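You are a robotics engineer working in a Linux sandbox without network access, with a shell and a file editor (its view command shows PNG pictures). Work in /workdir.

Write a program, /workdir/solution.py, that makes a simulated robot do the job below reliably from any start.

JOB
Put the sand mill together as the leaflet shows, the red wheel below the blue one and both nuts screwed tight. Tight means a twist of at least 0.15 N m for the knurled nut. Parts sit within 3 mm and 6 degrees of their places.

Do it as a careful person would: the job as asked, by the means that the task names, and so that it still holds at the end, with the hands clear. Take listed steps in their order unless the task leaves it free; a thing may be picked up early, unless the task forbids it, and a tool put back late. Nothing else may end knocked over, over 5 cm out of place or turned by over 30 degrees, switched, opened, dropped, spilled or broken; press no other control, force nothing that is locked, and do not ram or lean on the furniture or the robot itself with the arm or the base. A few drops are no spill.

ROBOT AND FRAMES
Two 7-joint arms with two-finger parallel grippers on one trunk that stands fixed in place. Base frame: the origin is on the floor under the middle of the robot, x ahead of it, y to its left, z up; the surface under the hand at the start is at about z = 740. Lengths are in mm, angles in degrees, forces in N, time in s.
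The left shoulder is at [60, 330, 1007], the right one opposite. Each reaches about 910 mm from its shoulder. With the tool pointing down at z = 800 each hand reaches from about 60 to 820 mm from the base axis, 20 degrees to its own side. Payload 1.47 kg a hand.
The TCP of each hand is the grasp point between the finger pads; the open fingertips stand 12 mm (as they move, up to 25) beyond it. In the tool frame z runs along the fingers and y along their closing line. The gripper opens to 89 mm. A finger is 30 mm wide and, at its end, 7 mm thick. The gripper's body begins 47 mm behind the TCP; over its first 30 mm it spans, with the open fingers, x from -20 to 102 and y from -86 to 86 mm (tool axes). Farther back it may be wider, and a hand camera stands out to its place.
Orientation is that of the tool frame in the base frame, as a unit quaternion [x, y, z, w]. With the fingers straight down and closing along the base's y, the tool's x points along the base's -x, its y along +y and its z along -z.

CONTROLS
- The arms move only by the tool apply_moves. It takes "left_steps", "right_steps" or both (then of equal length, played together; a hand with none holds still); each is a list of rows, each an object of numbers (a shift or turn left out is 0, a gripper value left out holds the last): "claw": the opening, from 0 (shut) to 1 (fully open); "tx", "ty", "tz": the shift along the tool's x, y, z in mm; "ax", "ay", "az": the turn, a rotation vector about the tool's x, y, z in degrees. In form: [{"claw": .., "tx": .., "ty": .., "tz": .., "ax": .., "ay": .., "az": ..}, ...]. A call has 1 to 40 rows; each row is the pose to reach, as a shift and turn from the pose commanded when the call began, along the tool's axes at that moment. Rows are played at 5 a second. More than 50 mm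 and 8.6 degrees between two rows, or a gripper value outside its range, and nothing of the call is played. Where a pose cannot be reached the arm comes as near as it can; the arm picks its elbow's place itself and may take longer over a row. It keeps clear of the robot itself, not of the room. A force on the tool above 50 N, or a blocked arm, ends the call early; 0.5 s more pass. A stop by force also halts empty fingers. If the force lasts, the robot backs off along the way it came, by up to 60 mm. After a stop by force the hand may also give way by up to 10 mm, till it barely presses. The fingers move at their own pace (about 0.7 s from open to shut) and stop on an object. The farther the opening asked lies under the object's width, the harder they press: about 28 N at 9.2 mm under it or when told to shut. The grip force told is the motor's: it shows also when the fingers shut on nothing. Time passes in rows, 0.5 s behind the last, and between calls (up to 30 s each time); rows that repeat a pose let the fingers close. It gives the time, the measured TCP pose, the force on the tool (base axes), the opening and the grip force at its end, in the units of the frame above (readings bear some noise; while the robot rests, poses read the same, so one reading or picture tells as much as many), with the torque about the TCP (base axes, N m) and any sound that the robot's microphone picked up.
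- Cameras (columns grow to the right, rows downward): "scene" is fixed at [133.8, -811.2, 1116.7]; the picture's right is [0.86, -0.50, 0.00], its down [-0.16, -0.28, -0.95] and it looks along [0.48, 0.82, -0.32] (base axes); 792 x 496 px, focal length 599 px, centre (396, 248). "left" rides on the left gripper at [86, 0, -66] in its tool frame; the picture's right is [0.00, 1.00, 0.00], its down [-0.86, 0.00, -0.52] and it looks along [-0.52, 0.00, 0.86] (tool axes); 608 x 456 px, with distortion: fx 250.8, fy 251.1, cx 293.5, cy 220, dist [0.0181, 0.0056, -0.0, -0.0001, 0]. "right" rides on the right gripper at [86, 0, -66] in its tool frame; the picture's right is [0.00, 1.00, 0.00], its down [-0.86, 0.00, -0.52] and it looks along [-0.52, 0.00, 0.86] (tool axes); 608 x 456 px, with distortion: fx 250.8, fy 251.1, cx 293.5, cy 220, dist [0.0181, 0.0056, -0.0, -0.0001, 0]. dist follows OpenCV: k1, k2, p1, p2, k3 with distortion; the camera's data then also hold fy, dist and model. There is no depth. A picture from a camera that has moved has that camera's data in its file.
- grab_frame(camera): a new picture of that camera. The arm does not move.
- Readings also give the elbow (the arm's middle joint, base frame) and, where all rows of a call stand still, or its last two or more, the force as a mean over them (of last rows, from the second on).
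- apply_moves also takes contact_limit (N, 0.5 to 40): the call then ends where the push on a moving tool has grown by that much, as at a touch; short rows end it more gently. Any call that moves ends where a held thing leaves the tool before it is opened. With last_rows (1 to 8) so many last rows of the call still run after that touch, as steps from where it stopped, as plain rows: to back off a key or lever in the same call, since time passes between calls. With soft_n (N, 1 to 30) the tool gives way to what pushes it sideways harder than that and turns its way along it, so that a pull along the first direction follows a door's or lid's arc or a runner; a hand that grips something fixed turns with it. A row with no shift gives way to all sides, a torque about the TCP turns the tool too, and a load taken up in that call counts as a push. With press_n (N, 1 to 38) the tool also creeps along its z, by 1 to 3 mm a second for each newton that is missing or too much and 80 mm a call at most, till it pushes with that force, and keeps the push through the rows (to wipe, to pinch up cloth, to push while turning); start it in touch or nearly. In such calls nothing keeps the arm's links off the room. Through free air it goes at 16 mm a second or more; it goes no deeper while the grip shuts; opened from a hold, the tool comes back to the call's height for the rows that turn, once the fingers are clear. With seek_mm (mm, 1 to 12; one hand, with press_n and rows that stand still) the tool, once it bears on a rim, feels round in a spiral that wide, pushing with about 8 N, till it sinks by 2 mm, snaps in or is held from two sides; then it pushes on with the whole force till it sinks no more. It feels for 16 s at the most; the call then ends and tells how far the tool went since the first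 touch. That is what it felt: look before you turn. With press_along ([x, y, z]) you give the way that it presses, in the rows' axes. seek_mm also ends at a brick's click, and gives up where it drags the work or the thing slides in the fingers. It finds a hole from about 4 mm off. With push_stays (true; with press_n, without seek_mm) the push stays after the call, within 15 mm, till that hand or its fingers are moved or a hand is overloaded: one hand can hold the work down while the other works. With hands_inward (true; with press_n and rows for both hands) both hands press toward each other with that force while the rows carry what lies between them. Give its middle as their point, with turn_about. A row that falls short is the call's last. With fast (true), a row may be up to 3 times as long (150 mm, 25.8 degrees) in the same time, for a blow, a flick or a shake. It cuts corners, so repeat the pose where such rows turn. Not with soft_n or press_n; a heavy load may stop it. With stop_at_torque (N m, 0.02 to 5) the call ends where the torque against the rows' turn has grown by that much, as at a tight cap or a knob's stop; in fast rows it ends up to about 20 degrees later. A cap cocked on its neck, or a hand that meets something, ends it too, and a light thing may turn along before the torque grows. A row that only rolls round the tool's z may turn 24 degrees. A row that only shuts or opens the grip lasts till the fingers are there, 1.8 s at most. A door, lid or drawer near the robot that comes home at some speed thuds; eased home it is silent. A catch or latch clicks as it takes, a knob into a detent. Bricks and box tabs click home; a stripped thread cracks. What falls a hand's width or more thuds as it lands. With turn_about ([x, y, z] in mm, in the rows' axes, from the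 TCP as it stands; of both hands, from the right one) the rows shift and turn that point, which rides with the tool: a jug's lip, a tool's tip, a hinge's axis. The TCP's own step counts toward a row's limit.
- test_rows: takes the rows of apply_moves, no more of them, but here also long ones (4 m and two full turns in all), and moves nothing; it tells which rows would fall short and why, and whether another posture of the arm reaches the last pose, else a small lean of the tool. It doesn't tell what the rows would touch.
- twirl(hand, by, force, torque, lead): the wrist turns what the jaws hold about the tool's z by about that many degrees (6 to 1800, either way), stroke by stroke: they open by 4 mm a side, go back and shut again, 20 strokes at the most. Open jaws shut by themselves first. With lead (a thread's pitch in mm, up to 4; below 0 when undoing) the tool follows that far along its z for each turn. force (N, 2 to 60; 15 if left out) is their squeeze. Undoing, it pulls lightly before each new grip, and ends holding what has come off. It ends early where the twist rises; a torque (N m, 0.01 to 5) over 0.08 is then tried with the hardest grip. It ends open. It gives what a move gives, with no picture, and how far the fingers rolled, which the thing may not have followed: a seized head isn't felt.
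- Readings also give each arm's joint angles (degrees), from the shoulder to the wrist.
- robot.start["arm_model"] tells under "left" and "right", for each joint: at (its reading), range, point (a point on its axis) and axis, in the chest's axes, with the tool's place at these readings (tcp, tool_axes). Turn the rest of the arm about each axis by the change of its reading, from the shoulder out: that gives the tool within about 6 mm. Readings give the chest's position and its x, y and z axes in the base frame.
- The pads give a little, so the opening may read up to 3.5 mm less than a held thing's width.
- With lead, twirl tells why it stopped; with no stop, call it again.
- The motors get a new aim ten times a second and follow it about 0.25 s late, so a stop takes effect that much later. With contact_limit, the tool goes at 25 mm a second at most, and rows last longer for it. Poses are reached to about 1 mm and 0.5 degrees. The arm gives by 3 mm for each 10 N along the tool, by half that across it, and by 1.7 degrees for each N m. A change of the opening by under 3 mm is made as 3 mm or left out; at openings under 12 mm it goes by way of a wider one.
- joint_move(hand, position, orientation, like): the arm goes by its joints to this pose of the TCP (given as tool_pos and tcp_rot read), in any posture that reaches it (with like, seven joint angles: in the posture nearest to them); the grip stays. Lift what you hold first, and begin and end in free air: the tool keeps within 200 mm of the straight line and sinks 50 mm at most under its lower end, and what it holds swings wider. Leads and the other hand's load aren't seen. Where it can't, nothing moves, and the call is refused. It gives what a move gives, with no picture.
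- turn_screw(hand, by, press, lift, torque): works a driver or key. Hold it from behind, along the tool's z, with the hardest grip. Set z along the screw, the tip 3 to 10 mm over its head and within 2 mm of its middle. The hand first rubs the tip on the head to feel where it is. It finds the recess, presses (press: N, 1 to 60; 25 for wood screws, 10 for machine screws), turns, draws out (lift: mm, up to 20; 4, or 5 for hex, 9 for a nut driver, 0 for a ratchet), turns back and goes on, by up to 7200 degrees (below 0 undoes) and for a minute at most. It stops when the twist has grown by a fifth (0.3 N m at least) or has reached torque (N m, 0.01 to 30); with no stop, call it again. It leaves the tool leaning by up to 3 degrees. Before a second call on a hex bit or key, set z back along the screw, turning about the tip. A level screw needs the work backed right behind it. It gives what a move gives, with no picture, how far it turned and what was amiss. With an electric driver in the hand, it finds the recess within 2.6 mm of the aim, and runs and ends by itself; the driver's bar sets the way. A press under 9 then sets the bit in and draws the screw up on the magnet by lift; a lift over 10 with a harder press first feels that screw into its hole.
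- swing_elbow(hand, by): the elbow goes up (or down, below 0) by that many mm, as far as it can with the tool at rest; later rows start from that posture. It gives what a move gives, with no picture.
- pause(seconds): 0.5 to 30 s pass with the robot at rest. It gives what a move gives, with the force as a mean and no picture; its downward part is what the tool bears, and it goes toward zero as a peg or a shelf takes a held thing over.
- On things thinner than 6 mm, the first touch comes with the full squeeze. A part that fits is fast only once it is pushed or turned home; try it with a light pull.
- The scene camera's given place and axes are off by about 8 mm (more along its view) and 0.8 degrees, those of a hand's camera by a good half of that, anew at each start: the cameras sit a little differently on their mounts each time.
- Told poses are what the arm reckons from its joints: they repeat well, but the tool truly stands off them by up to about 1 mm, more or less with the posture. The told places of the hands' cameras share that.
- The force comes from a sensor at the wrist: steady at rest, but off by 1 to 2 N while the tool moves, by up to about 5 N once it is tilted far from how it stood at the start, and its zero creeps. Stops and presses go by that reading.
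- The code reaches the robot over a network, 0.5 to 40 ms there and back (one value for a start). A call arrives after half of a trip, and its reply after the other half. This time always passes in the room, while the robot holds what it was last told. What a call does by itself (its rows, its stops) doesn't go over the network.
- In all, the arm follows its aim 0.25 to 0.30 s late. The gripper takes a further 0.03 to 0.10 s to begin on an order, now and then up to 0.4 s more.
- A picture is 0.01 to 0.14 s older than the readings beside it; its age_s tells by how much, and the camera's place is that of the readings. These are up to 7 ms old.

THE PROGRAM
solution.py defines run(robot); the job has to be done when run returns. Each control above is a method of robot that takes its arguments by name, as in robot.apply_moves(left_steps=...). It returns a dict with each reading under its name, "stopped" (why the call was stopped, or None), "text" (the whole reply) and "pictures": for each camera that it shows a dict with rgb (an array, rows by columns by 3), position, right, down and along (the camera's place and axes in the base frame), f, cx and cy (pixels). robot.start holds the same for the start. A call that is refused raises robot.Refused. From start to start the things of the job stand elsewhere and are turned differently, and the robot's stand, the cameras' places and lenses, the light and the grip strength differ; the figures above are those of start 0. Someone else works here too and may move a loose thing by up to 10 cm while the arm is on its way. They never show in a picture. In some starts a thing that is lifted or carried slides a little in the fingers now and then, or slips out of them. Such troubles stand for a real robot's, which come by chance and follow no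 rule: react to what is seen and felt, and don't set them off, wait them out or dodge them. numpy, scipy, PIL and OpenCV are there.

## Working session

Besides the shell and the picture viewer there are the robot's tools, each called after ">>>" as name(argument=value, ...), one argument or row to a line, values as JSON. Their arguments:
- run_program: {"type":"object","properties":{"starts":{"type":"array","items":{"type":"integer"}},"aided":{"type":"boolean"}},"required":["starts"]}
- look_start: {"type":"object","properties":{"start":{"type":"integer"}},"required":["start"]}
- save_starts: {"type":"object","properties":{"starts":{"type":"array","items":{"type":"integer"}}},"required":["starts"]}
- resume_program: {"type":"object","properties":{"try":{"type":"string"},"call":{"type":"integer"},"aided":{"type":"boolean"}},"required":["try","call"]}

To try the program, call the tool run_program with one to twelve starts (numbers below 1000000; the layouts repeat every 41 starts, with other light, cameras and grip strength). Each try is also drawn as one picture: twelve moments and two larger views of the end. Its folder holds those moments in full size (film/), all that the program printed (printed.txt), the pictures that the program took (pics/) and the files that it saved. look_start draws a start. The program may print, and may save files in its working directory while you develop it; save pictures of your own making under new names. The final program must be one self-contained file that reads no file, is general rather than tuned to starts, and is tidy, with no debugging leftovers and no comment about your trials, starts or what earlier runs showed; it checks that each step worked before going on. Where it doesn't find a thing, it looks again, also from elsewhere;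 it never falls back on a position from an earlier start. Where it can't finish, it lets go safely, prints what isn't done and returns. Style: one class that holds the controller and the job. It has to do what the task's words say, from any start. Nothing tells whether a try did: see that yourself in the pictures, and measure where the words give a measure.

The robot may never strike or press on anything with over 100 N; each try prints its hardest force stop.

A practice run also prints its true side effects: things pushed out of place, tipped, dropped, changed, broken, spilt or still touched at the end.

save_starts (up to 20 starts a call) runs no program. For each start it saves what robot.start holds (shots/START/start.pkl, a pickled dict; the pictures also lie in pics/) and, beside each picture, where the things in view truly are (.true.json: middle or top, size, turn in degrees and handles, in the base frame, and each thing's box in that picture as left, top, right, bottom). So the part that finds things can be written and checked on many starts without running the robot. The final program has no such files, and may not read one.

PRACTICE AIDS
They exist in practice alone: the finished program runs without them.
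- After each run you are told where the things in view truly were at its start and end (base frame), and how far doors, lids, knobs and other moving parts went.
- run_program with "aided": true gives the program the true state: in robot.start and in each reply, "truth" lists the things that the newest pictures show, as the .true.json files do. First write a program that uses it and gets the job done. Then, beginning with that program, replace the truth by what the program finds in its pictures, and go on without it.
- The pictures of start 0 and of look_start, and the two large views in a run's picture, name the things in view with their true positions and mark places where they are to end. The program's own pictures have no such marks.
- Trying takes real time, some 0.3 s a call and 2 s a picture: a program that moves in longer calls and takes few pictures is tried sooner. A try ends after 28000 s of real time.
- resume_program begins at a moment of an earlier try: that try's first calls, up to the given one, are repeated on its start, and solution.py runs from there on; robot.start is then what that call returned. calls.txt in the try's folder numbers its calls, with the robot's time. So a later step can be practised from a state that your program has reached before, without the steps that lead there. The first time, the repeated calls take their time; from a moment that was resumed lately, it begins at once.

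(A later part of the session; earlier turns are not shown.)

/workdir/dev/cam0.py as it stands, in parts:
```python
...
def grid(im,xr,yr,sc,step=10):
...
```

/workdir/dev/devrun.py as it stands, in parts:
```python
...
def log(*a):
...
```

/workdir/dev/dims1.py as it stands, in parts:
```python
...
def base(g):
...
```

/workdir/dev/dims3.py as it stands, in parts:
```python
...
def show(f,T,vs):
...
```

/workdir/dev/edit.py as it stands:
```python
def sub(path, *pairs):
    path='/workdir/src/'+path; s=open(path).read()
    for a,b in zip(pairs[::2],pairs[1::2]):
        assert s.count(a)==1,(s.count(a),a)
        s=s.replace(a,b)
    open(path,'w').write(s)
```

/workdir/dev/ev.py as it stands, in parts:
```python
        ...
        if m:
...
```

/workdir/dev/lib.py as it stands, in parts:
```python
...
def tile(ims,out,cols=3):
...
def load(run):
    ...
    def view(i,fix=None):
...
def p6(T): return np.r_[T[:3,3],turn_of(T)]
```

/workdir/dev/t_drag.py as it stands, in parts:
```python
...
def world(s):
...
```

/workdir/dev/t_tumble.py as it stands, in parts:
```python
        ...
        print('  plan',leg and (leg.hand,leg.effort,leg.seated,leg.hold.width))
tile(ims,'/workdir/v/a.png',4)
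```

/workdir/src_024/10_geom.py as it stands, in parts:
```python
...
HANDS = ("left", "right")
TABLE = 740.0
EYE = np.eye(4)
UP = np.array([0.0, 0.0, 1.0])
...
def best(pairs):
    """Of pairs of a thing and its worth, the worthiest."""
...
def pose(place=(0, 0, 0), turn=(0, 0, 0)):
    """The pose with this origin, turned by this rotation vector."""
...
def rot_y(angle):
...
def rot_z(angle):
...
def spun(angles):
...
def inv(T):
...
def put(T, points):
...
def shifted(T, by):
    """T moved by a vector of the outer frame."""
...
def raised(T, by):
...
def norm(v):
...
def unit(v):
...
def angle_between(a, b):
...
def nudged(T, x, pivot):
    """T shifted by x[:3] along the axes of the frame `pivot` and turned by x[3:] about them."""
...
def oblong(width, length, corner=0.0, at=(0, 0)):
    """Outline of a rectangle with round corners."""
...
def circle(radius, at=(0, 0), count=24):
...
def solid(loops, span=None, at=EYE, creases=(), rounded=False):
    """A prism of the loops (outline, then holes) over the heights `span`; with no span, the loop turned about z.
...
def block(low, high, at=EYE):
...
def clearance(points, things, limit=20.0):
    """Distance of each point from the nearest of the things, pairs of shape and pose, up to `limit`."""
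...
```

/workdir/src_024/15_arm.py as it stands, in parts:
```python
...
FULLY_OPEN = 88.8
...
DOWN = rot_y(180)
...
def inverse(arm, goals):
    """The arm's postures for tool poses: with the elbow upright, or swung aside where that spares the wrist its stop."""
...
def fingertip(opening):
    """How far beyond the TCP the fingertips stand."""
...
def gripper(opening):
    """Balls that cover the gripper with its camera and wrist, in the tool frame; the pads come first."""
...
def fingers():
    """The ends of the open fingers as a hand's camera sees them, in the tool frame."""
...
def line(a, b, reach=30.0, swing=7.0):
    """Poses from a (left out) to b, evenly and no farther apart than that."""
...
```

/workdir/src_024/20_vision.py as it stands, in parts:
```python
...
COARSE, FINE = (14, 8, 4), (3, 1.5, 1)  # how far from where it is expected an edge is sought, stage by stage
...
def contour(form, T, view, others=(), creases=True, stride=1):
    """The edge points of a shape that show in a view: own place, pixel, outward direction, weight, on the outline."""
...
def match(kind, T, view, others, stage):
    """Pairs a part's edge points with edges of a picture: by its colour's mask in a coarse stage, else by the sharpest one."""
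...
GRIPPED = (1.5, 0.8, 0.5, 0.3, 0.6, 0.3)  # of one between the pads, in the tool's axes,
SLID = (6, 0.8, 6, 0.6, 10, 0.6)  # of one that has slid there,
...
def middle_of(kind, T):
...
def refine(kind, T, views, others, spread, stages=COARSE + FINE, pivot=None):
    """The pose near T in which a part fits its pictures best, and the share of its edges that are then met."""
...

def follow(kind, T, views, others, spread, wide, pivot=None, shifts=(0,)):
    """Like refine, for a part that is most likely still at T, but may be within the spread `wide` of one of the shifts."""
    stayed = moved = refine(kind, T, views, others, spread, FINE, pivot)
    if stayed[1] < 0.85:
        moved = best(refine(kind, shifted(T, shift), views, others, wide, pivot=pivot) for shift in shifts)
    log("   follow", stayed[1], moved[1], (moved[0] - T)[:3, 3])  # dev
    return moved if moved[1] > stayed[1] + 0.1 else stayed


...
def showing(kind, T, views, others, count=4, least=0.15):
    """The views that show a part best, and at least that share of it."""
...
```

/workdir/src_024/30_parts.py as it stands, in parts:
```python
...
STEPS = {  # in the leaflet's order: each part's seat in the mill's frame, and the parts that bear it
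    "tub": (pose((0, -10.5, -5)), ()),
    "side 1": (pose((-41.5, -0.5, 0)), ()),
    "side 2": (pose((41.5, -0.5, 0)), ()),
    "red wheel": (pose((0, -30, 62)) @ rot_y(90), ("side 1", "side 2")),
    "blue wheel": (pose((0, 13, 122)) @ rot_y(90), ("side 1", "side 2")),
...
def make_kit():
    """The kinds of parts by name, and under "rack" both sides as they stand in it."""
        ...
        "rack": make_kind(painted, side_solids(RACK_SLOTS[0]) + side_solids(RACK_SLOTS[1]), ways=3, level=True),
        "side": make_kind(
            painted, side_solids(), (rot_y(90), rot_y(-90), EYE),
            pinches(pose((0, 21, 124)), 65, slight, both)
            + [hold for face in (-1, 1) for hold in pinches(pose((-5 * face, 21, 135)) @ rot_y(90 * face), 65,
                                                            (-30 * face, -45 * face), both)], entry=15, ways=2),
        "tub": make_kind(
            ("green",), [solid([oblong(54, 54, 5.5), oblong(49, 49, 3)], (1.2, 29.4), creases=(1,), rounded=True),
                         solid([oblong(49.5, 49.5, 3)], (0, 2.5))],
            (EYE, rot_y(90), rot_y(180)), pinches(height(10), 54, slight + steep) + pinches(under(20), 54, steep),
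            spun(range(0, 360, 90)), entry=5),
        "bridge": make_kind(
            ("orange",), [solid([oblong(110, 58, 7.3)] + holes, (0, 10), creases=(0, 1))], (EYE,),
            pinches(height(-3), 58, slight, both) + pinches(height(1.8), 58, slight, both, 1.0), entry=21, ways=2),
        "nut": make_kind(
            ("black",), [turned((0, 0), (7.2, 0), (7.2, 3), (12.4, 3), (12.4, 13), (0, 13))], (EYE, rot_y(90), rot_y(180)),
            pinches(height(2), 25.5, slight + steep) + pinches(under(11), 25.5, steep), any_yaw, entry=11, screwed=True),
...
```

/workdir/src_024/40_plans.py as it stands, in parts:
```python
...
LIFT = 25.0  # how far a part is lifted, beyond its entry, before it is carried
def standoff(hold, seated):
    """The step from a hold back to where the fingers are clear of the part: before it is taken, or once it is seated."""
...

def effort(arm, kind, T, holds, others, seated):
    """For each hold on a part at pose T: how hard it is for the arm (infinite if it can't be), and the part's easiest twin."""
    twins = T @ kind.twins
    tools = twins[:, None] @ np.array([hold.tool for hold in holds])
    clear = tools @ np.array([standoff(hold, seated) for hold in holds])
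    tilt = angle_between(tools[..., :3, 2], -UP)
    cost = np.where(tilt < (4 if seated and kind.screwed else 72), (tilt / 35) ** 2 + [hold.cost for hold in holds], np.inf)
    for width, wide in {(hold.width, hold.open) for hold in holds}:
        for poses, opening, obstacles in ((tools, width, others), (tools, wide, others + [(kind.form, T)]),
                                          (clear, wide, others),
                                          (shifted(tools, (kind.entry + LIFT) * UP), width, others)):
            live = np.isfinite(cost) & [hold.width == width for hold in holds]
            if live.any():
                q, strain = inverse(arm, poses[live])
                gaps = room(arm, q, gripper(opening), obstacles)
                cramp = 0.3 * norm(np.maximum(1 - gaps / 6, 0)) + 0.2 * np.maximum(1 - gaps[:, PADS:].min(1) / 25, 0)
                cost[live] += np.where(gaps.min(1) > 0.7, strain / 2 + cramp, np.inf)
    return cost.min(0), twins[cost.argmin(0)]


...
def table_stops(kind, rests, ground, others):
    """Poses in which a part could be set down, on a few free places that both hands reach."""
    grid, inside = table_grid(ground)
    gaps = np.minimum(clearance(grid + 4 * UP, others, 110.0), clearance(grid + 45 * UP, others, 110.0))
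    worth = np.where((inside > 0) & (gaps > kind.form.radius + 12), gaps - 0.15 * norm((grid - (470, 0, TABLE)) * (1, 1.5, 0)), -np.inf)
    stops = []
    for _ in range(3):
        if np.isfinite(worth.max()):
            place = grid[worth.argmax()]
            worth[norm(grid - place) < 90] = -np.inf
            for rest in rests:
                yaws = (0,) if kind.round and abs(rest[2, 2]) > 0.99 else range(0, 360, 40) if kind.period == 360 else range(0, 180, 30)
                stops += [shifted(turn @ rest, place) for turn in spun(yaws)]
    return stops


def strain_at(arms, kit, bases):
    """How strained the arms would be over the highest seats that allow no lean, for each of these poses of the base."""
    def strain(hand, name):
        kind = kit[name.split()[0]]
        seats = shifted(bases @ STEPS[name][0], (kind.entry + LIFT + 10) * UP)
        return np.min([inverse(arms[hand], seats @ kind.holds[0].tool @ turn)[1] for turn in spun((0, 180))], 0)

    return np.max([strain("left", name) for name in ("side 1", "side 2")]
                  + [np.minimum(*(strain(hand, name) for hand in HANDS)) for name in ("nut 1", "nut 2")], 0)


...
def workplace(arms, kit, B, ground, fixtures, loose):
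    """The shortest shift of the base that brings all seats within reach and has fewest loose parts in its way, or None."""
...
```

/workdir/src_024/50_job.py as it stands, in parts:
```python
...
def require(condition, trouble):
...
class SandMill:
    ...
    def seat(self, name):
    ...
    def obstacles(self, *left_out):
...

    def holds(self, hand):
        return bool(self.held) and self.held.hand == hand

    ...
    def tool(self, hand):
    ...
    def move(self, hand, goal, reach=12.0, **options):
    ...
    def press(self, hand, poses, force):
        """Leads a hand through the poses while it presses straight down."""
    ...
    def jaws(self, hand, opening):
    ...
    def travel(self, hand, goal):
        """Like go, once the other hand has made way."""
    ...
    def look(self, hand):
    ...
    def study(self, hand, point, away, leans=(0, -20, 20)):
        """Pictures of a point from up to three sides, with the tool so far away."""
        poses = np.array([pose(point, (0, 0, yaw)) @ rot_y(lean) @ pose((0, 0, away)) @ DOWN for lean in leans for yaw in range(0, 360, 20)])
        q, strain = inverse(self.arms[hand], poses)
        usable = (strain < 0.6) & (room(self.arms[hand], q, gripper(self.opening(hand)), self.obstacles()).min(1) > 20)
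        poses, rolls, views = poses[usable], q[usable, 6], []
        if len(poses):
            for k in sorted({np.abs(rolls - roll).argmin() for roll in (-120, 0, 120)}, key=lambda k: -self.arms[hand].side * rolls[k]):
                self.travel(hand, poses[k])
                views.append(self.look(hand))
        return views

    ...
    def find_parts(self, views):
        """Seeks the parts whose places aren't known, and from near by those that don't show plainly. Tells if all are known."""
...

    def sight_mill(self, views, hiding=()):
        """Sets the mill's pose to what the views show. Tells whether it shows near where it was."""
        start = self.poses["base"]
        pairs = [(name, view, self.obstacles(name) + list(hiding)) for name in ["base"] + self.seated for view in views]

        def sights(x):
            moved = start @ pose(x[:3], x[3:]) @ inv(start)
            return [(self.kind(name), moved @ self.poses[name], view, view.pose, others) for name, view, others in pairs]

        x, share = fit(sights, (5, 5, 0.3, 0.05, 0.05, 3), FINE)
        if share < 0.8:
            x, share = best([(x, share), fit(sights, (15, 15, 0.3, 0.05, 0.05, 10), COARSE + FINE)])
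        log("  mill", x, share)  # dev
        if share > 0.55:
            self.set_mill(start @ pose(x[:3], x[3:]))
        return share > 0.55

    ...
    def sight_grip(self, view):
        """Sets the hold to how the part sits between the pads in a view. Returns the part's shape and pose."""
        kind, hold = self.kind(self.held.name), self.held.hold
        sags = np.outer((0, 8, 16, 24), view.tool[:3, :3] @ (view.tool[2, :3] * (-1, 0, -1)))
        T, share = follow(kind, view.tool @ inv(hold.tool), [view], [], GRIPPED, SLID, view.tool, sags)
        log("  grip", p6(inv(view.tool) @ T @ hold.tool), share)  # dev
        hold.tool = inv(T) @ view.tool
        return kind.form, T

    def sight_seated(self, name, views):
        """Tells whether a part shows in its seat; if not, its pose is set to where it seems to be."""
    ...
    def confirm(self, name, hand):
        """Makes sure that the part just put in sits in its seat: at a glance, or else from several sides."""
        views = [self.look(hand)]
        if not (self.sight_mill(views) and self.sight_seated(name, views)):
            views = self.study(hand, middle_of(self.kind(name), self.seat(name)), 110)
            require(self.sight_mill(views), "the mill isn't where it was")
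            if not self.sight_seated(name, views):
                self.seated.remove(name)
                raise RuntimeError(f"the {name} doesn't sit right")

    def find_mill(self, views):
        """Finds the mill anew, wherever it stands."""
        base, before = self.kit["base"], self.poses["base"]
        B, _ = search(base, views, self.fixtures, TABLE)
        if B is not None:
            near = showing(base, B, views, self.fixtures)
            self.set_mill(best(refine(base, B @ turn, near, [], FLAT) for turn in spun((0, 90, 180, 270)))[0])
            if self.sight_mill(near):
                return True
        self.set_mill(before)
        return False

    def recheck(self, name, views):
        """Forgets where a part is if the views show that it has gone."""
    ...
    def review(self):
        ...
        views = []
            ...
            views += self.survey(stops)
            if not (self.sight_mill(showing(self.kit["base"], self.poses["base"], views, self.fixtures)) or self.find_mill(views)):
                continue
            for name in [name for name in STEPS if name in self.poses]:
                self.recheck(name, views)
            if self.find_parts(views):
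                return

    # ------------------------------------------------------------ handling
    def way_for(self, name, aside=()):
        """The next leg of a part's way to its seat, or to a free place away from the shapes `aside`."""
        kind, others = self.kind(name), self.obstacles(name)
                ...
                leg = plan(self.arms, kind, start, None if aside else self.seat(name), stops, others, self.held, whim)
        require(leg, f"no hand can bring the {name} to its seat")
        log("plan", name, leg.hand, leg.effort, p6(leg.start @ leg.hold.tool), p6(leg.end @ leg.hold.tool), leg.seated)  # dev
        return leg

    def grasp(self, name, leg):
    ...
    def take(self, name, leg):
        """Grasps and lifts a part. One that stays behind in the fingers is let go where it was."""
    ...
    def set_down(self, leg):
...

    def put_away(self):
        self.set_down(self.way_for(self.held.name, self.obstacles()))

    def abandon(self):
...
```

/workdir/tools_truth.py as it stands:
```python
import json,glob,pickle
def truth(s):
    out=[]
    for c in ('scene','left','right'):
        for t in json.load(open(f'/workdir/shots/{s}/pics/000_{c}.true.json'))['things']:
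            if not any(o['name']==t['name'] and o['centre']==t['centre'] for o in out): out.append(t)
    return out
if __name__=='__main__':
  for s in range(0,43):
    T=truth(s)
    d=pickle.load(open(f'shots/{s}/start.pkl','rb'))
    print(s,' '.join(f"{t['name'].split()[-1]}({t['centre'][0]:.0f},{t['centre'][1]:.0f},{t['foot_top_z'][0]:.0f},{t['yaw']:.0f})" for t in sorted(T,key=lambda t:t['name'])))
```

View /workdir/runs/024_start11/film.png

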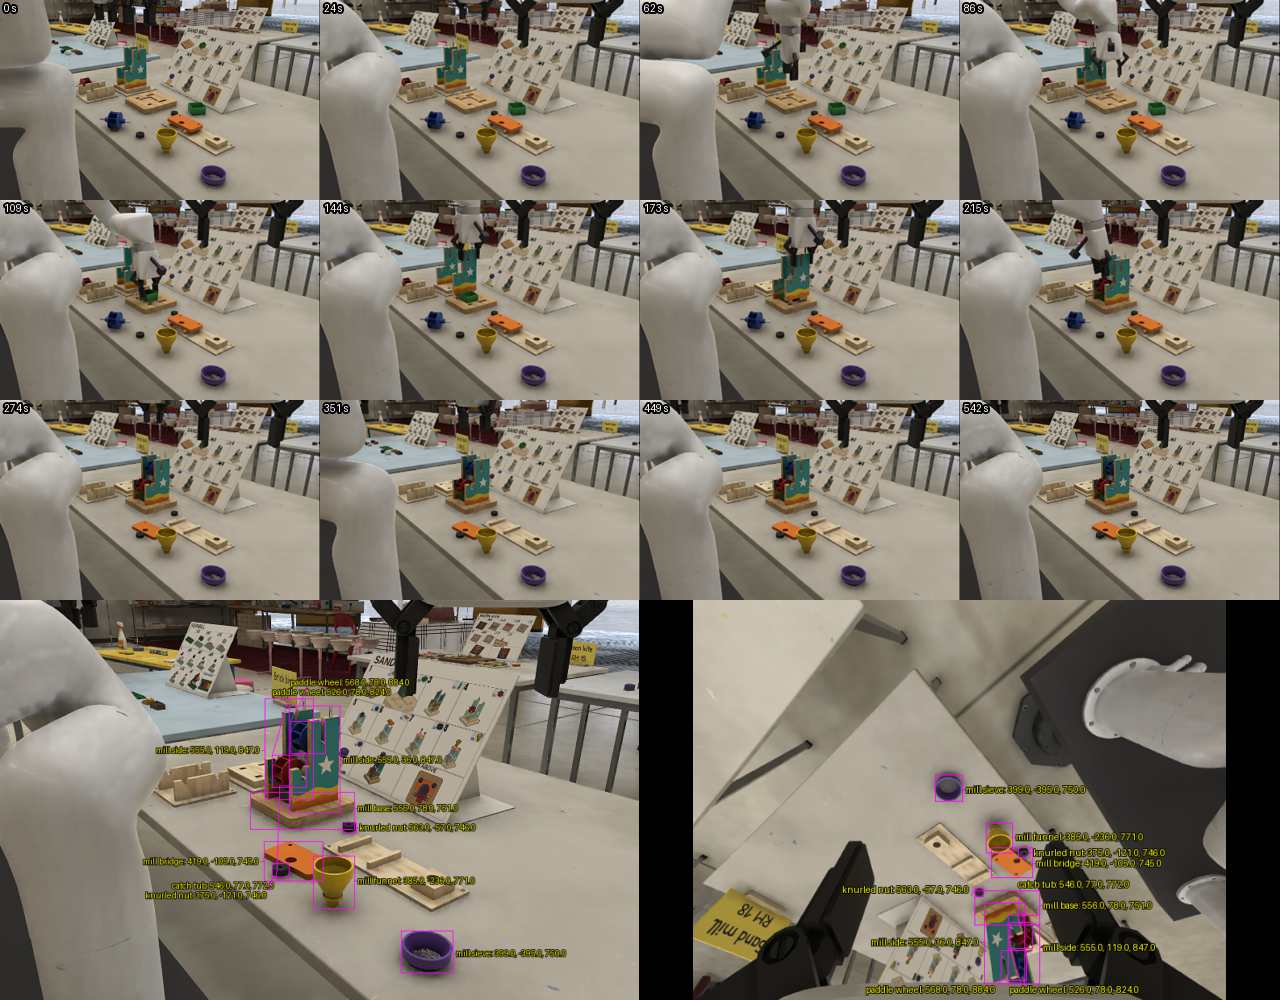

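```bash
cd /workdir; for r in 021 022 023 024; do python dev/ev.py $r 30 | grep -v "grip \[.*, 0\.[0-6]\]$\|grip .*0\.7\]$" | cut -c1-120 | awk '/^0/{h=$0; n=0; next} {if(n==0)print h; n++; if(n<9)print}'; done
```

```text
021_start3 58
    #70 side 1 weak 11.9/6.6
    #73 side 1 grip [-1.0, 0.2, 3.1, 1.0, 2.8, -0.0, 0.9]
    #79 side 1 grip [-0.1, 0.3, 4.6, 1.0, -1.6, -0.1, 0.9]
    #81 side 1 grip [-1.7, -0.1, 1.6, -0.3, 3.0, 0.5, 0.8]
021_start5 72
    #52 tub weak 54.1/12.0
021_start7 7
    #657 side 2 heard: thud, thud, thud'
    #696 side 2 pped (left hand): the held thing left the tool; the commanded pose is now the measured one
    #696 side 2 heard: thud', 'stopped (left hand): the held thing left the tool; the commanded pose is now the measured
    #696 side 2 ed (left hand): the held thing left the tool; the commanded pose is now the measured one']
    #696 side 2 SETBACK the side 2 has slipped out of the fingers
021_start9 3
    #262 sieve grip [-2.1, -0.2, 0.2, -0.6, 7.8, 0.1, 0.9]
021_start13 3
    #123 side 2 heard: thud, thud, thud, thud'
    #139 side 2 grip [-3.4, -0.2, 1.1, -1.1, 7.9, -0.1, 0.9]
    #347 side 2 grip [-0.8, -0.0, 0.8, -0.1, 5.3, -0.1, 0.8]
021_start22 4
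    #363 funnel grip [-2.1, -0.0, 2.3, 0.1, -0.8, 0.1, 0.8]
021_start36 7
    #86 side 1 grip [-5.7, 0.1, -1.0, 0.2, -0.3, -0.1, 1.0]
    #137 red wheel grip [1.0, -0.0, 8.5, -0.0, 2.4, -0.0, 0.8]
    #158 blue wheel w 6 (right hand): the held thing left the tool; the commanded pose is now the measured one
    #158 blue wheel 6 (right hand): the held thing left the tool; the commanded pose is now the measured one']
    #158 blue wheel SETBACK the blue wheel has slipped out of the fingers
    #195 blue wheel grip [1.1, 0.1, 5.6, 0.0, 1.9, -0.0, 0.9]
    #305 funnel grip [6.0, -0.0, -0.7, -0.2, 1.9, -0.0, 0.9]
022_start3 10
    #96 side 2 grip [-0.6, 0.1, 5.5, 0.2, 0.2, -0.0, 0.9]
    #115 red wheel weak 42.1/1.7
    #195 nut 1 ped (right hand): the held thing left the tool; the commanded pose is now the measured one
    #195 nut 1 d (right hand): the held thing left the tool; the commanded pose is now the measured one']
    #195 nut 1 SETBACK the nut 1 has slipped out of the fingers
    #248 nut 1 grip [-0.7, -0.1, 3.2, 0.0, -6.7, 0.0, 0.9]
    #289 nut 1 grip [2.4, -0.0, -1.7, 0.0, -2.6, -0.0, 0.9]
022_start5 6
    #121 red wheel pped (left hand): the held thing left the tool; the commanded pose is now the measured one
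    #121 red wheel ng left the tool; the commanded pose is now the measured one'] miss[0. 0. 0.][ 0. -0.  0.]
    #121 red wheel pped (left hand): the held thing left the tool; the commanded pose is now the measured one
022_start13 5
    #112 side 1 grip [-0.2, 0.1, 5.3, 0.1, -0.1, -0.1, 0.9]
    #183 blue wheel grip [-0.4, -0.1, 6.4, -0.1, 0.2, -0.0, 0.9]
023_start5 17
    #157 tub grip [0.3, 0.0, 1.1, -0.0, -2.9, -0.0, 0.8]
    #263 tub grip [-1.3, 0.0, 7.7, -0.4, -0.7, 0.1, 0.8]
    #392 tub grip [-1.4, -0.0, 3.4, 0.0, 1.3, -0.1, 0.9]
023_start6 6
    #114 red wheel pped (left hand): the held thing left the tool; the commanded pose is now the measured one
    #114 red wheel ed (left hand): the held thing left the tool; the commanded pose is now the measured one']
    #114 red wheel SETBACK the red wheel has slipped out of the fingers
023_start7 4
    #92 side 2 grip [-12.2, -0.0, 37.7, 0.0, 2.1, 0.0, 0.8]
    #94 side 2 pped (left hand): the held thing left the tool; the commanded pose is now the measured one
    #94 side 2 ed (left hand): the held thing left the tool; the commanded pose is now the measured one']
    #94 side 2 SETBACK the side 2 has slipped out of the fingers
023_start8 22
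    #79 tub grip [-0.2, 0.0, 7.8, 0.1, -2.5, 0.0, 0.8]
    #448 tub grip [0.3, 0.1, 2.7, -0.0, -2.4, -0.1, 0.9]
023_start14 2
    #89 side 1 grip [0.7, 0.0, 3.0, 0.2, -0.1, -0.0, 0.9]
023_start40 2
    #83 side 1 grip [-0.1, 0.0, 6.4, 0.2, 0.1, -0.0, 0.9]
    #203 nut 1 grip [-3.1, -0.1, -0.5, 0.0, -0.3, 0.0, 0.8]
024_start6 5
    #71 side 1 grip [-2.2, -0.1, 19.8, 0.3, 1.3, -0.1, 0.9]
    #158 bridge grip [0.7, -0.1, 6.5, 0.0, -1.2, -0.0, 0.9]
024_start8 14
    #276 red wheel grip [1.9, 0.0, 0.4, -0.0, 0.2, 0.0, 0.8]
024_start10 1
    #177 bridge grip [0.3, -0.1, -1.9, 0.3, 0.2, -0.3, 0.9]
024_start11 7
    #51 tub grip [-1.5, 0.0, 4.2, -0.0, 2.4, 0.0, 0.9]
    #81 side 1 grip [-0.8, 0.1, 2.6, 0.1, 2.1, -0.1, 0.9]
    #164 bridge pped (left hand): the held thing left the tool; the commanded pose is now the measured one
    #164 bridge heard: thud', 'stopped (left hand): the held thing left the tool; the commanded pose is now the measured
    #164 bridge ed (left hand): the held thing left the tool; the commanded pose is now the measured one']
    #164 bridge SETBACK the bridge has slipped out of the fingers
024_start12 13
    #47 tub w 3 (right hand): the held thing left the tool; the commanded pose is now the measured one
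    #47 tub 3 (right hand): the held thing left the tool; the commanded pose is now the measured one']
    #47 tub SETBACK the tub has slipped out of the fingers
    #145 red wheel grip [0.0, 0.1, 5.7, -0.1, -0.1, 0.1, 0.9]
    #148 red wheel grip [0.2, -0.1, 2.6, -0.1, 0.6, 0.0, 0.9]
    #185 bridge w 4 (right hand): the held thing left the tool; the commanded pose is now the measured one
    #185 bridge 4 (right hand): the held thing left the tool; the commanded pose is now the measured one']
    #185 bridge SETBACK the bridge has slipped out of the fingers
```

```bash
cd /workdir/dev; cat > t_grip.py <<'E'
"""replays the in-hand fits whose share was low"""
from lib import *
kit=make_kit()
def old(kind,T,view):
    down=view.tool[:3, :3] @ (view.tool[2, :3] * (-1, 0, -1))
    return best(refine(kind,shifted(T,s*down),[view],[],SLID,pivot=view.tool) for s in (0,8,16,24))
def new(kind,T,view):
    down=view.tool[:3, :3] @ (view.tool[2, :3] * (-1, 0, -1))
    return best(refine(kind,shifted(T,s*down),[view],[],SLID,FINE,pivot=view.tool) for s in range(0,41,4))
for r in sys.argv[1:]:
    r=os.path.basename(r); d=load(r); n=0
    for i,p in enumerate(d['pics']):
        h=p['held']
        if h and h['hand']==p['hand']:
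            v=d['view'](i); k=kit[h['name'].split()[0]]; T=v.tool@inv(h['tool'])
            st=refine(k,T,[v],[],GRIPPED,FINE,v.tool)
            if st[1]<(0.66 if h['name']=='tub' else 0.76) and n<6:
                n+=1
                t0=time.time(); o=old(k,T,v); t1=time.time(); w=new(k,T,v); t2=time.time()
                f=lambda X:(p6(inv(v.tool)@X[0]@h['tool'])[[0,2,4]].round(1),round(float(X[1]),2))
                print(r,p['call'],h['name'],round(st[1],2),'old',*f(o),'new',*f(w),f'{t1-t0:.1f} {t2-t1:.1f}',flush=True)
E
(python t_grip.py ../runs/024_* > /tmp/a.txt 2>&1 &) ; python t_grip.py ../runs/023_* ../runs/022_*; sleep 15; cat /tmp/a.txt
```

```text
023_start0 53 tub 0.64 old [-0.5  0.5  0. ] 0.66 new [-0.4  0.4  0. ] 0.66 0.1 0.2
023_start14 90 side 1 0.64 old [ 0.7  3.  -0.1] 0.92 new [ 0.6  3.  -0.1] 0.92 0.1 0.2
023_start14 119 side 2 0.54 old [ 3.   2.8 -7.1] 0.45 new [-0.   5.9  0.1] 0.85 0.2 0.2
023_start39 61 tub 0.65 old [-0.1  1.2 -0.4] 0.68 new [-0.2  1.2 -0.4] 0.68 0.1 0.2
023_start39 65 tub 0.64 old [ 0.2  1.3 -2.2] 0.74 new [-0.7  0.8 -0.6] 0.72 0.1 0.2
023_start40 84 side 1 0.49 old [-0.1  6.4  0.1] 0.94 new [-0.1  6.4  0.1] 0.94 0.1 0.2
023_start5 264 tub 0.26 old [-1.3  7.7 -0.7] 0.8 new [-1.3  7.6 -0.6] 0.8 0.1 0.2
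023_start5 393 tub 0.56 old [-1.4  3.4  1.3] 0.9 new [-1.4  3.4  1.3] 0.9 0.1 0.2
023_start5 410 tub 0.61 old [-0.9  1.2 -0.2] 0.64 new [-0.6  0.9 -0.2] 0.62 0.1 0.2
023_start5 412 tub 0.64 old [-0.8  0.8 -0.2] 0.66 new [-0.3  0.5  0.1] 0.69 0.1 0.1
023_start5 454 tub 0.65 old [-0.4  0.2 -0.2] 0.65 new [-0.2  0.1 -0.1] 0.69 0.1 0.1
023_start5 478 tub 0.32 old [ 0.7  5.  -3.3] 0.65 new [ 0.8  4.9 -3.3] 0.63 0.1 0.1
023_start7 93 side 2 0.19 old [-12.2  37.7   2.1] 0.84 new [-12.3  37.9   2.1] 0.85 0.1 0.2
023_start8 77 tub 0.54 old [-1.2  1.3  0.2] 0.84 new [-1.2  1.3  0.2] 0.84 0.1 0.1
023_start8 80 tub 0.32 old [-0.2  7.8 -2.5] 0.8 new [-0.5  6.7 -0. ] 0.76 0.1 0.1
023_start8 233 tub 0.64 old [-0.6  0.4 -0.1] 0.65 new [-0.5  0.4 -0.1] 0.65 0.1 0.1
023_start8 254 tub 0.64 old [-0.5  0.5  0.1] 0.65 new [-0.3  0.3  0.1] 0.65 0.1 0.2
023_start8 264 tub 0.63 old [ 0.  -0.1  0.1] 0.72 new [-0.  -0.1  0.1] 0.72 0.1 0.2
023_start8 266 tub 0.65 old [ 0.2 -0.1  0.2] 0.67 new [ 0.2 -0.1  0.2] 0.68 0.1 0.2
022_start13 65 tub 0.42 old [ 0.9  3.2 -2.4] 0.67 new [ 1.1  2.9 -2.4] 0.66 0.1 0.1
022_start13 113 side 1 0.59 old [-0.2  5.3 -0.2] 0.93 new [-0.2  5.3 -0.1] 0.93 0.1 0.2
022_start13 184 blue wheel 0.41 old [-0.4  6.4  0.2] 0.86 new [-0.4  6.5  0.1] 0.86 0.1 0.1
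022_start3 51 tub 0.63 old [-1.   1.2 -0.5] 0.65 new [-0.7  0.8 -0.4] 0.64 0.1 0.1
022_start3 53 tub 0.61 old [-1.1  0.5 -1.7] 0.68 new [-0.7  0.  -1.7] 0.66 0.1 0.1
022_start3 97 side 2 0.53 old [-0.6  5.5  0.2] 0.94 new [-0.6  5.5  0.2] 0.94 0.1 0.2
022_start3 249 nut 1 0.72 old [-0.7  3.2 -6.7] 0.9 new [ 1.1  0.8 -4.5] 0.76 0.0 0.1
022_start5 55 tub 0.43 old [ 1.2  3.6 -1.9] 0.68 new [ 1.2  3.7 -1.9] 0.68 0.1 0.1
024_start0 53 tub 0.65 old [-0.7  0.8 -0. ] 0.68 new [-0.5  0.6  0. ] 0.67 0.1 0.2
024_start0 55 tub 0.62 old [-0.9  0.8 -0.2] 0.66 new [ 0.1  1.1 -1.8] 0.74 0.1 0.2
024_start10 178 bridge 0.7 old [ 0.3 -1.9  0.2] 0.89 new [ 0.4 -2.   0.2] 0.88 0.1 0.1
024_start11 52 tub 0.41 old [-1.5  4.2  2.4] 0.91 new [-0.6  5.2 -0.9] 0.9 0.1 0.1
024_start11 80 side 1 0.45 old [-0.6  8.1  2.2] 0.54 new [-0.6  2.6  2.1] 0.74 0.1 0.2
024_start11 82 side 1 0.45 old [-0.8  2.6  2.1] 0.89 new [-0.8  2.6  2.1] 0.89 0.1 0.2
024_start12 146 red wheel 0.38 old [ 0.   5.7 -0.1] 0.9 new [-0.   5.8 -0.2] 0.89 0.1 0.1
024_start12 149 red wheel 0.71 old [0.2 2.6 0.5] 0.88 new [0.2 2.6 0.5] 0.88 0.1 0.1
024_start12 377 sieve 0.33 old [-0.1 32.6 -0.1] 0.96 new [-0.4 33.1 -0.2] 0.96 0.1 0.1
024_start5 100 side 2 0.51 old [ 0.7 17.  -0.8] 0.56 new [0.1 9.6 0.3] 0.92 0.2 0.2
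024_start5 102 side 2 0.48 old [ 0.2 17.3 -0.6] 0.51 new [-0.1  9.7  0.6] 0.87 0.2 0.2
024_start5 104 side 2 0.48 old [ 0.2 17.5 -0.5] 0.54 new [-0.1  9.8  0.7] 0.88 0.1 0.2
024_start5 106 side 2 0.49 old [-0.3 17.8 -0.7] 0.5 new [-0.3  9.8  0.5] 0.87 0.1 0.2
024_start5 124 side 2 0.44 old [ 1.4 -0.8 -1.6] 0.45 new [-0.1 19.1  0.7] 0.9 0.1 0.2
024_start6 50 tub 0.64 old [-0.2  0.3 -0.1] 0.65 new [-0.1  0.2 -0.1] 0.64 0.1 0.1
024_start6 52 tub 0.62 old [-0.7  0.6 -0.2] 0.65 new [ 0.4  0.9 -2.1] 0.7 0.1 0.1
024_start6 72 side 1 0.37 old [-2.2 19.8  1.3] 0.91 new [-2.2 19.8  1.3] 0.91 0.1 0.2
024_start6 159 bridge 0.2 old [ 0.7  6.5 -1.2] 0.91 new [ 0.7  6.4 -1.2] 0.91 0.1 0.1
024_start8 150 tub 0.64 old [ 0.1 -0.2 -0.6] 0.64 new [ 0.1 -0.3 -0.6] 0.64 0.1 0.1
024_start8 152 tub 0.66 old [-0.   0.  -0.1] 0.65 new [ 0.1 -0.1 -0.1] 0.64 0.1 0.2
024_start8 198 side 2 0.51 old [ 0.6 12.5 -1.1] 0.64 new [-0.1  6.5  0. ] 0.95 0.1 0.2
024_start8 200 side 2 0.63 old [-0.2  0.1  0.1] 0.64 new [-0.   0.   0.1] 0.64 0.1 0.2
024_start8 202 side 2 0.66 old [-0.1  0.1 -0.1] 0.65 new [ 0.2 -0.1 -0.2] 0.67 0.1 0.2
024_start8 452 red wheel 0.3 old [ 4.2 10.4  4.8] 0.49 new [ 7.7 38.1  1.3] 0.5 0.1 0.1
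```

```bash
cd /workdir/dev; cat > t_tub.py <<'E'
from lib import *
kit=make_kit(); k=kit['tub']; ims=[]
for r,c in (('024_start8',66),('024_start6',50),('024_start0',53),('024_start11',52)):
    d=load(r); i=[p['call'] for p in d['pics']].index(c); p=d['pics'][i]; v=d['view'](i); T=v.tool@inv(d['snap'][c+1]['held'].hold.tool)
    T,sh=refine(k,T,[v],[],GRIPPED,FINE,v.tool)
    e=contour(k.form,T,v); m=match(k,T,v,[],1)
    P=e.pixels; cen=(P.min(0)+P.max(0))/2; h=np.ptp(P,axis=0).max()/2+8; crop=np.r_[cen-h,cen+h]; sc=640/(2*h)
    im=cv2.warpAffine(np.clip(v.rgb*(230/np.percentile(v.rgb,80)),0,255).astype(np.uint8),np.array([[sc,0,-crop[0]*sc],[0,sc,-crop[1]*sc]]),(640,640),flags=cv2.INTER_CUBIC)
    for q in P: cv2.circle(im,tuple(np.round((q-crop[:2])*sc*8).astype(int)),10,(255,0,255),-1,cv2.LINE_AA,3)
    for q in m.goal: cv2.circle(im,tuple(np.round((q-crop[:2])*sc*8).astype(int)),8,(255,255,0),-1,cv2.LINE_AA,3)
    ims.append(im); print(r,sh)
tile(ims,'/workdir/v/a.png',2)
E
python t_tub.py
```

```text
024_start8 0.6767520796005908
024_start6 0.6416113054072912
024_start0 0.6558259490991785
024_start11 0.8897551678558131
```

View /workdir/v/a.png

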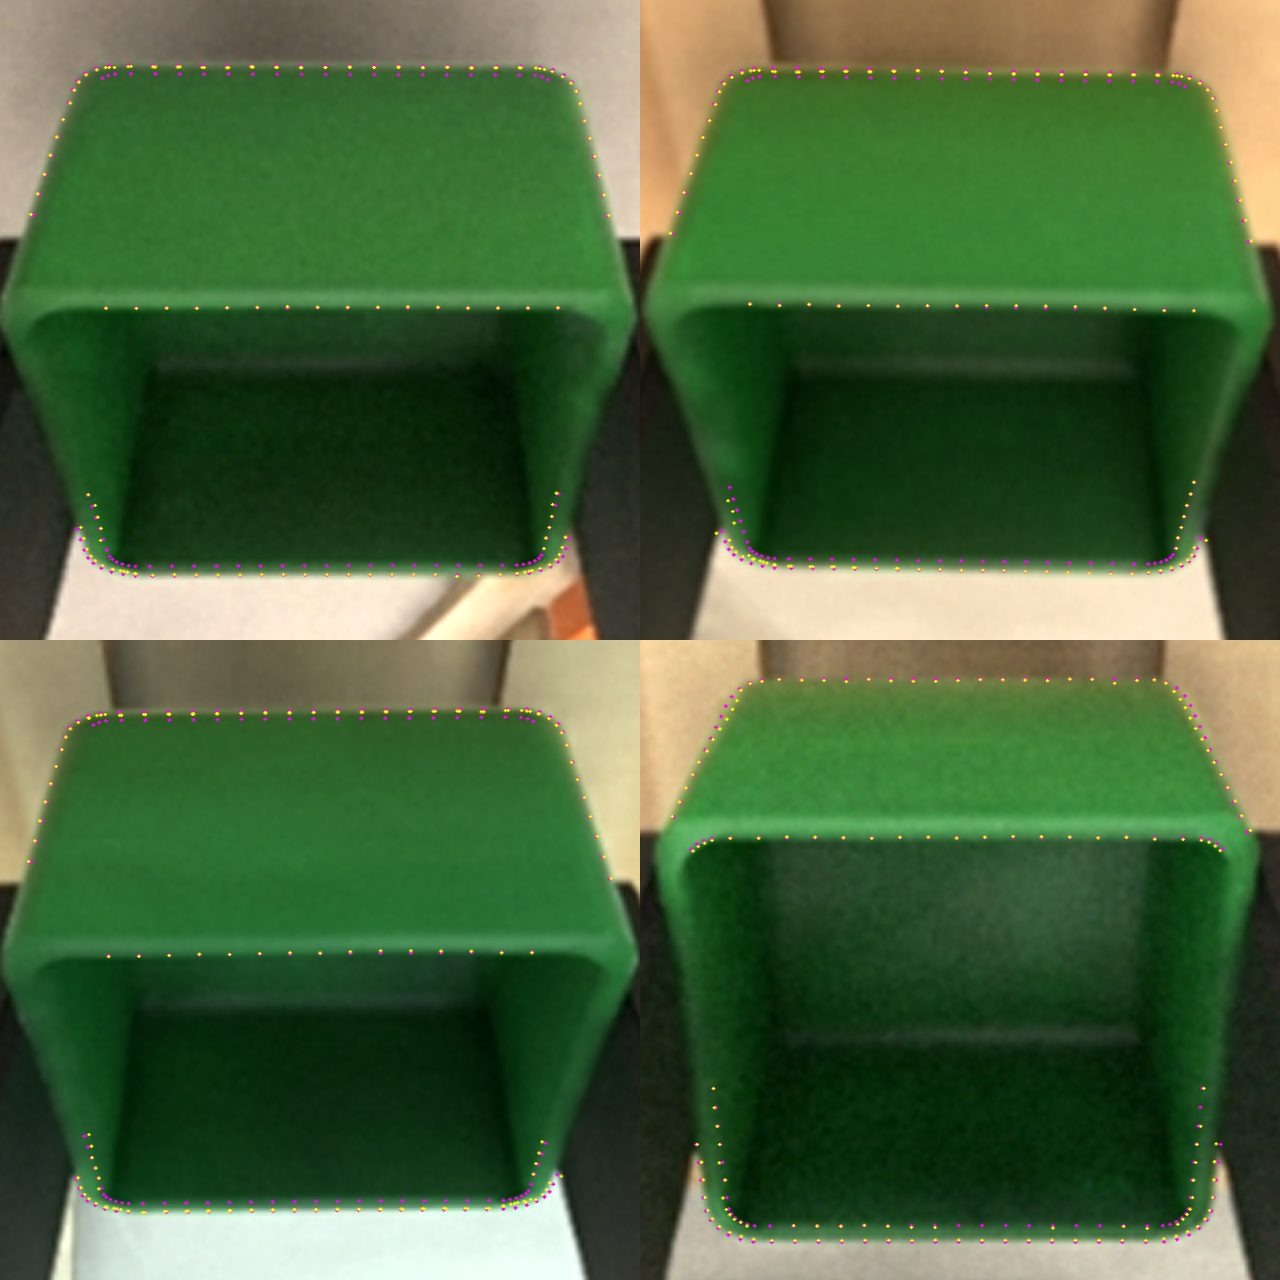

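```bash
cd /workdir/dev; python - <<'E'
from t_drag import *
P,fx,arms,ground=world(5); B=pose((450,150,762)); done=[(kit['base'].form,B)]
for n in STEPS:
    k=kit[n.split()[0]]; seat=B@STEPS[n][0]
    tools=((seat@k.twins)[:,None]@np.array([h.tool for h in k.holds[:1 if 'wheel' in n else 99]])).reshape(-1,4,4)
    hs=[h for t in k.twins for h in k.holds[:1 if 'wheel' in n else 99]]
    out=set()
    for T,h in zip(tools,hs):
        tilt=angle_between(T[:3,2],-UP)
        if tilt<72:
            g=min((clearance(put(X,gripper(w)[:,:3]),done,80.)-gripper(w)[:,3]).min() for X,w in ((T,h.width),(T,h.open),(T@standoff(h,True),h.open),(raised(T,k.entry+LIFT),h.width)))
            if g>0.7: out.add((int(round(np.degrees(np.arctan2(-T[1,2],-T[2,2])))),int(np.sign(T[1,0]))) if 'wheel' in n else int(round(tilt)))
    print(n,sorted(out))
    done.append((k.form,seat))
P,fx,arms,ground=world(2); B=P['base']
sh=workplace(arms,kit,B,ground,fx,[(kit[n.split()[0]].form,T) for n,T in P.items() if n!='base']); print(sh,B[:3,3],P['nut 1'][:3,3])
E
```

```text
tub [0, 10, 20, 32, 45, 60]
side 1 [0, 10, 20, 32, 45, 60]
side 2 [0, 10, 20, 32, 45, 60]
red wheel [(-70, -1), (-70, 1), (-65, -1), (-65, 1), (-60, -1), (-60, 1), (-55, -1), (-55, 1), (-50, -1), (-50, 1), (-45, -1), (-45, 1), (-40, -1), (-40, 1), (-35, -1), (-35, 1), (-30, -1), (-30, 1), (-25, -1), (-25, 1), (-20, -1), (-20, 1), (-15, -1), (-15, 1), (-10, -1), (-10, 1), (-5, -1)]
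blue wheel [(-70, -1), (-70, 1), (-65, -1), (-65, 1), (-60, -1), (-60, 1), (-55, -1), (-55, 1), (-50, -1), (-50, 1), (-45, -1), (-45, 1), (-15, -1), (-15, 1), (-10, -1), (-10, 1), (-5, -1), (-5, 1), (0, -1), (0, 1), (70, -1), (70, 1)]
bridge [0, 10, 20, 32]
nut 1 [0, 10, 20, 32, 45, 60]
nut 2 [0, 10, 20, 32, 45, 60]
funnel [0, 10, 20, 32, 45, 60]
sieve [0, 10, 20, 32]
[-129.  -15.   -0.] [719.  15. 762.] [548. -30. 740.]
```

```bash
cd /workdir/dev; python - <<'E'
from lib import *
k=make_kit()['red']
for a in (170,190): print(a,(STEPS['red wheel'][0]@rot_z(a)@k.holds[0].tool)[:3,2:].T)
E
python - <<'E'
import sys; sys.path.insert(0,'/workdir/dev')
from edit import sub
sub('20_vision.py',
'''def follow(kind, T, views, others, spread, wide, pivot=None, shifts=(0,)):
    """Like refine, for a part that is most likely still at T, but may be within the spread `wide` of one of the shifts."""
    stayed = moved = refine(kind, T, views, others, spread, FINE, pivot)
    if stayed[1] < 0.85:
        moved = best(refine(kind, shifted(T, shift), views, others, wide, pivot=pivot) for shift in shifts)
''','''def follow(kind, T, views, others, spread, wide, pivot=None, shifts=(0,)):
    """Like refine, for a part that is most likely still at T, but may be within the spread `wide` of one of the shifts."""
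    stayed = moved = refine(kind, T, views, others, spread, FINE, pivot)
    if stayed[1] < 0.85:
        moved = best(refine(kind, shifted(T, shift), views, others, wide, stages, pivot)
                     for shift in shifts for stages in (FINE, COARSE + FINE))
''')
sub('30_parts.py',
'''solid([oblong(49.5, 49.5, 3)], (0, 2.5))],''','''solid([oblong(49.5, 49.5, 3)], (1.2, 2.5)), block((-20, -20, 0), (20, 20, 2))],''')
sub('40_plans.py',
'''    """How strained the arms would be over the highest seats that allow no lean, for each of these poses of the base."""
    def strain(hand, name):
        kind = kit[name.split()[0]]
        seats = shifted(bases @ STEPS[name][0], (kind.entry + LIFT + 10) * UP)
        return np.min([inverse(arms[hand], seats @ kind.holds[0].tool @ turn)[1] for turn in spun((0, 180))], 0)

    return np.max([strain("left", name) for name in ("side 1", "side 2")]
                  + [np.minimum(*(strain(hand, name) for hand in HANDS)) for name in ("nut 1", "nut 2")], 0)
''','''    """How strained the arms would be over the seats that leave them least choice, for each of these poses of the base."""
    def strain(name, hands, twin=EYE):
        kind = kit[name.split()[0]]
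        tools = raised(bases @ STEPS[name][0] @ twin, kind.entry + LIFT + 10) @ kind.holds[0].tool
        return np.min([inverse(arms[hand], tools @ turn)[1] for hand in hands for turn in spun((0, 180))], 0)

    return np.max([strain("side 1", ["left"]), strain("side 2", ["left"]), strain("red wheel", HANDS, rot_z(190)),
                   strain("nut 1", HANDS), strain("nut 2", HANDS)], 0)
''',
'''    gaps = np.minimum(clearance(grid + 4 * UP, others, 110.0), clearance(grid + 45 * UP, others, 110.0))
    worth = np.where((inside > 0) & (gaps > kind.form.radius + 12), gaps - 0.15 * norm((grid - (470, 0, TABLE)) * (1, 1.5, 0)), -np.inf)
''','''    gaps = np.minimum(clearance(grid + 4 * UP, others, 110.0), clearance(grid + 45 * UP, others, 110.0))
    worth = np.where(inside > 0, gaps - 0.15 * norm((grid - (470, 0, TABLE)) * (1, 1.5, 0)), -np.inf)
''',
'''        if np.isfinite(worth.max()):
            place = grid[worth.argmax()]
            worth[norm(grid - place) < 90] = -np.inf
            for rest in rests:
                yaws = (0,) if kind.round and abs(rest[2, 2]) > 0.99 else range(0, 360, 40) if kind.period == 360 else range(0, 180, 30)
                stops += [shifted(turn @ rest, place) for turn in spun(yaws)]
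    return stops
''','''        place = grid[worth.argmax()]
        worth[norm(grid - place) < 90] = -np.inf
        for rest in rests:
            yaws = (0,) if kind.round and abs(rest[2, 2]) > 0.99 else range(0, kind.period, 40 if kind.period == 360 else 30)
            stops += [shifted(turn @ rest, place) for turn in spun(yaws)]
    return [T for T in stops if clearance(put(T, kind.form.cloud), others).min() > 12]
''')
E
```

```text
170 [[  0.    -0.17  -0.98]
 [ -0.   -23.92  96.51]]
190 [[  0.     0.17  -0.98]
 [ -0.   -36.08  96.51]]
```

```bash
cd /workdir; python - <<'E'
import sys; sys.path.insert(0,'/workdir/dev')
from edit import sub
sub('40_plans.py',
'''def effort(arm, kind, T, holds, others, seated):''',
'''def tipped(seat, shift, tilt):
    """The tub's pose over its seat, shifted toward one corner along both sides, and with that corner lowest."""
    corner = pose((27, 27, 0))
    return nudged(seat, np.r_[shift, shift, 0, tilt * unit(np.array([-1, 1, 0]))], seat @ corner)


def aimed(point, away, leans):
    """Poses of a tool that points at a point from so far away, from above and leaning from all sides."""
    return np.array([pose(point) @ turn @ rot_y(lean) @ pose((0, 0, away)) @ DOWN
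                     for lean in leans for turn in spun(range(0, 360, 20))])


def escape(points, others, ground):
    """The level shift that takes these points best away from the other things, and not beyond the outline `ground`."""
    def worth(shift):
        inside = cv2.pointPolygonTest(ground, tuple((points.mean(0) + shift)[:2]), True)
        return sum(clearance(points + share * shift, others, 30.0).min() for share in (0.2, 0.5, 1)) + min(inside, 40)

    return max(np.pad(circle(45), ((0, 0), (0, 1))), key=worth)


def effort(arm, kind, T, holds, others, seated):''')
sub('50_job.py',
'''        poses = np.array([pose(point, (0, 0, yaw)) @ rot_y(lean) @ pose((0, 0, away)) @ DOWN for lean in leans for yaw in range(0, 360, 20)])
''','''        poses = aimed(point, away, leans)
''',
'''    def sight_mill(self, views, hiding=()):
        """Sets the mill's pose to what the views show. Tells whether it shows near where it was."""
        start = self.poses["base"]
        pairs = [(name, view, self.obstacles(name) + list(hiding)) for name in ["base"] + self.seated for view in views]
''','''    def sight_mill(self, views, hiding=(), bare=False):
        """Sets the mill's pose to what the views show of it, or of its bare base. Tells if it shows near where it was."""
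        start, names = self.poses["base"], ["base"] + ([] if bare else self.seated)
        pairs = [(name, view, self.obstacles(name) + list(hiding)) for name in names for view in views]
''',
'''np.outer((0, 8, 16, 24), view''','''np.outer(range(0, 41, 4), view''',
'''        views = [self.look(hand)]
        if not (self.sight_mill(views) and self.sight_seated(name, views)):
            views = self.study(hand, middle_of(self.kind(name), self.seat(name)), 110)
            require(self.sight_mill(views), "the mill isn't where it was")
            if not self.sight_seated(name, views):
                self.seated.remove(name)
                raise RuntimeError(f"the {name} doesn't sit right")
''','''        views = [self.look(hand)]
        if not (self.sight_mill(views) and self.sight_seated(name, views)):
            views = self.study(hand, middle_of(self.kind(name), self.seat(name)), 110)
            require(self.sight_mill(views), "the mill isn't where it was")
            require(self.sight_seated(name, views), f"the {name} doesn't sit right")
''',
'''            if self.sight_mill(near):
                return True
''','''            if self.sight_mill(near, bare=True):
                return True
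''',
'''            if not (self.sight_mill(showing(self.kit["base"], self.poses["base"], views, self.fixtures)) or self.find_mill(views)):
                continue
            for name in [name for name in STEPS if name in self.poses]:
                self.recheck(name, views)
            if self.find_parts(views):
                return
''','''            near = showing(self.kit["base"], self.poses["base"], views, self.fixtures)
            if self.sight_mill(near) or self.sight_mill(near, bare=True) or self.find_mill(views):
                for name in reversed(STEPS):
                    if name in self.poses and not self.fast(name):
                        self.recheck(name, views)
                if self.find_parts(views):
                    return
''',
'''    def holds(self, hand):''','''    def fast(self, name):
        """Whether a part can't have left its seat: it is screwed tight, or bears a part that is still in its own."""
        return name in self.seated and (self.kind(name).screwed or any(name in STEPS[other][1] for other in self.seated))

    def holds(self, hand):''',
'''        """The next leg of a part's way to its seat, or to a free place away from the shapes `aside`."""''',
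'''        """The next leg of a part's way to its seat, or to a free place away from the shapes `aside`; None if there is none."""''',
'''        require(leg, f"no hand can bring the {name} to its seat")
        log("plan", name, leg.hand, leg.effort, p6(leg.start @ leg.hold.tool), p6(leg.end @ leg.hold.tool), leg.seated)  # dev
        return leg
''','''        leg and log("plan", name, leg.hand, leg.effort, p6(leg.start @ leg.hold.tool), p6(leg.end @ leg.hold.tool), leg.seated)  # dev
        return leg

    def shove(self, name):
        """Draws a part toward free space, under the tips of shut fingers."""
        points, others = put(self.poses[name], self.kind(name).form.cloud), self.obstacles(name)
        shift, top = escape(points, others, self.ground), points[:, 2].max()
        poses = aimed((*points.mean(0)[:2], top), fingertip(0), (0, -20, 20, -40, 40))
        cost = np.array([[sum(toil(self.arms[hand], shifted(poses, by), 0, others) for by in (0, shift, 40 * UP))
                          for hand in HANDS]])[0] + (angle_between(poses[:, :3, 2], -UP) / 35) ** 2
        require(np.isfinite(cost.min()), f"no hand gets at the {name}")
        side, k = divmod(cost.argmin(), len(poses))
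        hand = HANDS[side]
        log("shove", name, hand, shift, p6(poses[k]))  # dev
        self.jaws(hand, 0)
        self.travel(hand, raised(poses[k], 40))
        self.move(hand, raised(poses[k], -min(top - TABLE - 6, 25)), 2, contact_limit=3)
        self.press(hand, line(self.aim[hand], shifted(self.aim[hand], shift), 3), 3)
        self.move(hand, raised(self.aim[hand], 40))
        self.jaws(hand, FULLY_OPEN)
        del self.poses[name]
''',
'''    def put_away(self):
        self.set_down(self.way_for(self.held.name, self.obstacles()))
''','''    def put_aside(self, name, aside=()):
        """Brings a part, held or not, to a free place on the table, away from the shapes `aside`."""
        if not self.held:
            leg = self.way_for(name, aside, seat=False)
            require(leg, f"the {name} can't be put aside")
            self.take(name, leg)
        if self.held:
            leg = self.way_for(name, aside, seat=False)
            require(leg, f"the {name} can't be put aside")
            self.set_down(leg)
''')
E
grep -n "way_for\|put_away" src/50_job.py
```

```text
356:    def way_for(self, name, aside=()):
444:            leg = self.way_for(name, aside, seat=False)
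448:            leg = self.way_for(name, aside, seat=False)
545:                self.take(name, self.way_for(name, aside))
547:                    self.set_down(self.way_for(name, aside))
582:            self.put_away()
584:            leg = self.way_for(self.held.name)
589:            self.take(name, self.way_for(name))
616:        for action in (self.put_away, self.abandon):
```

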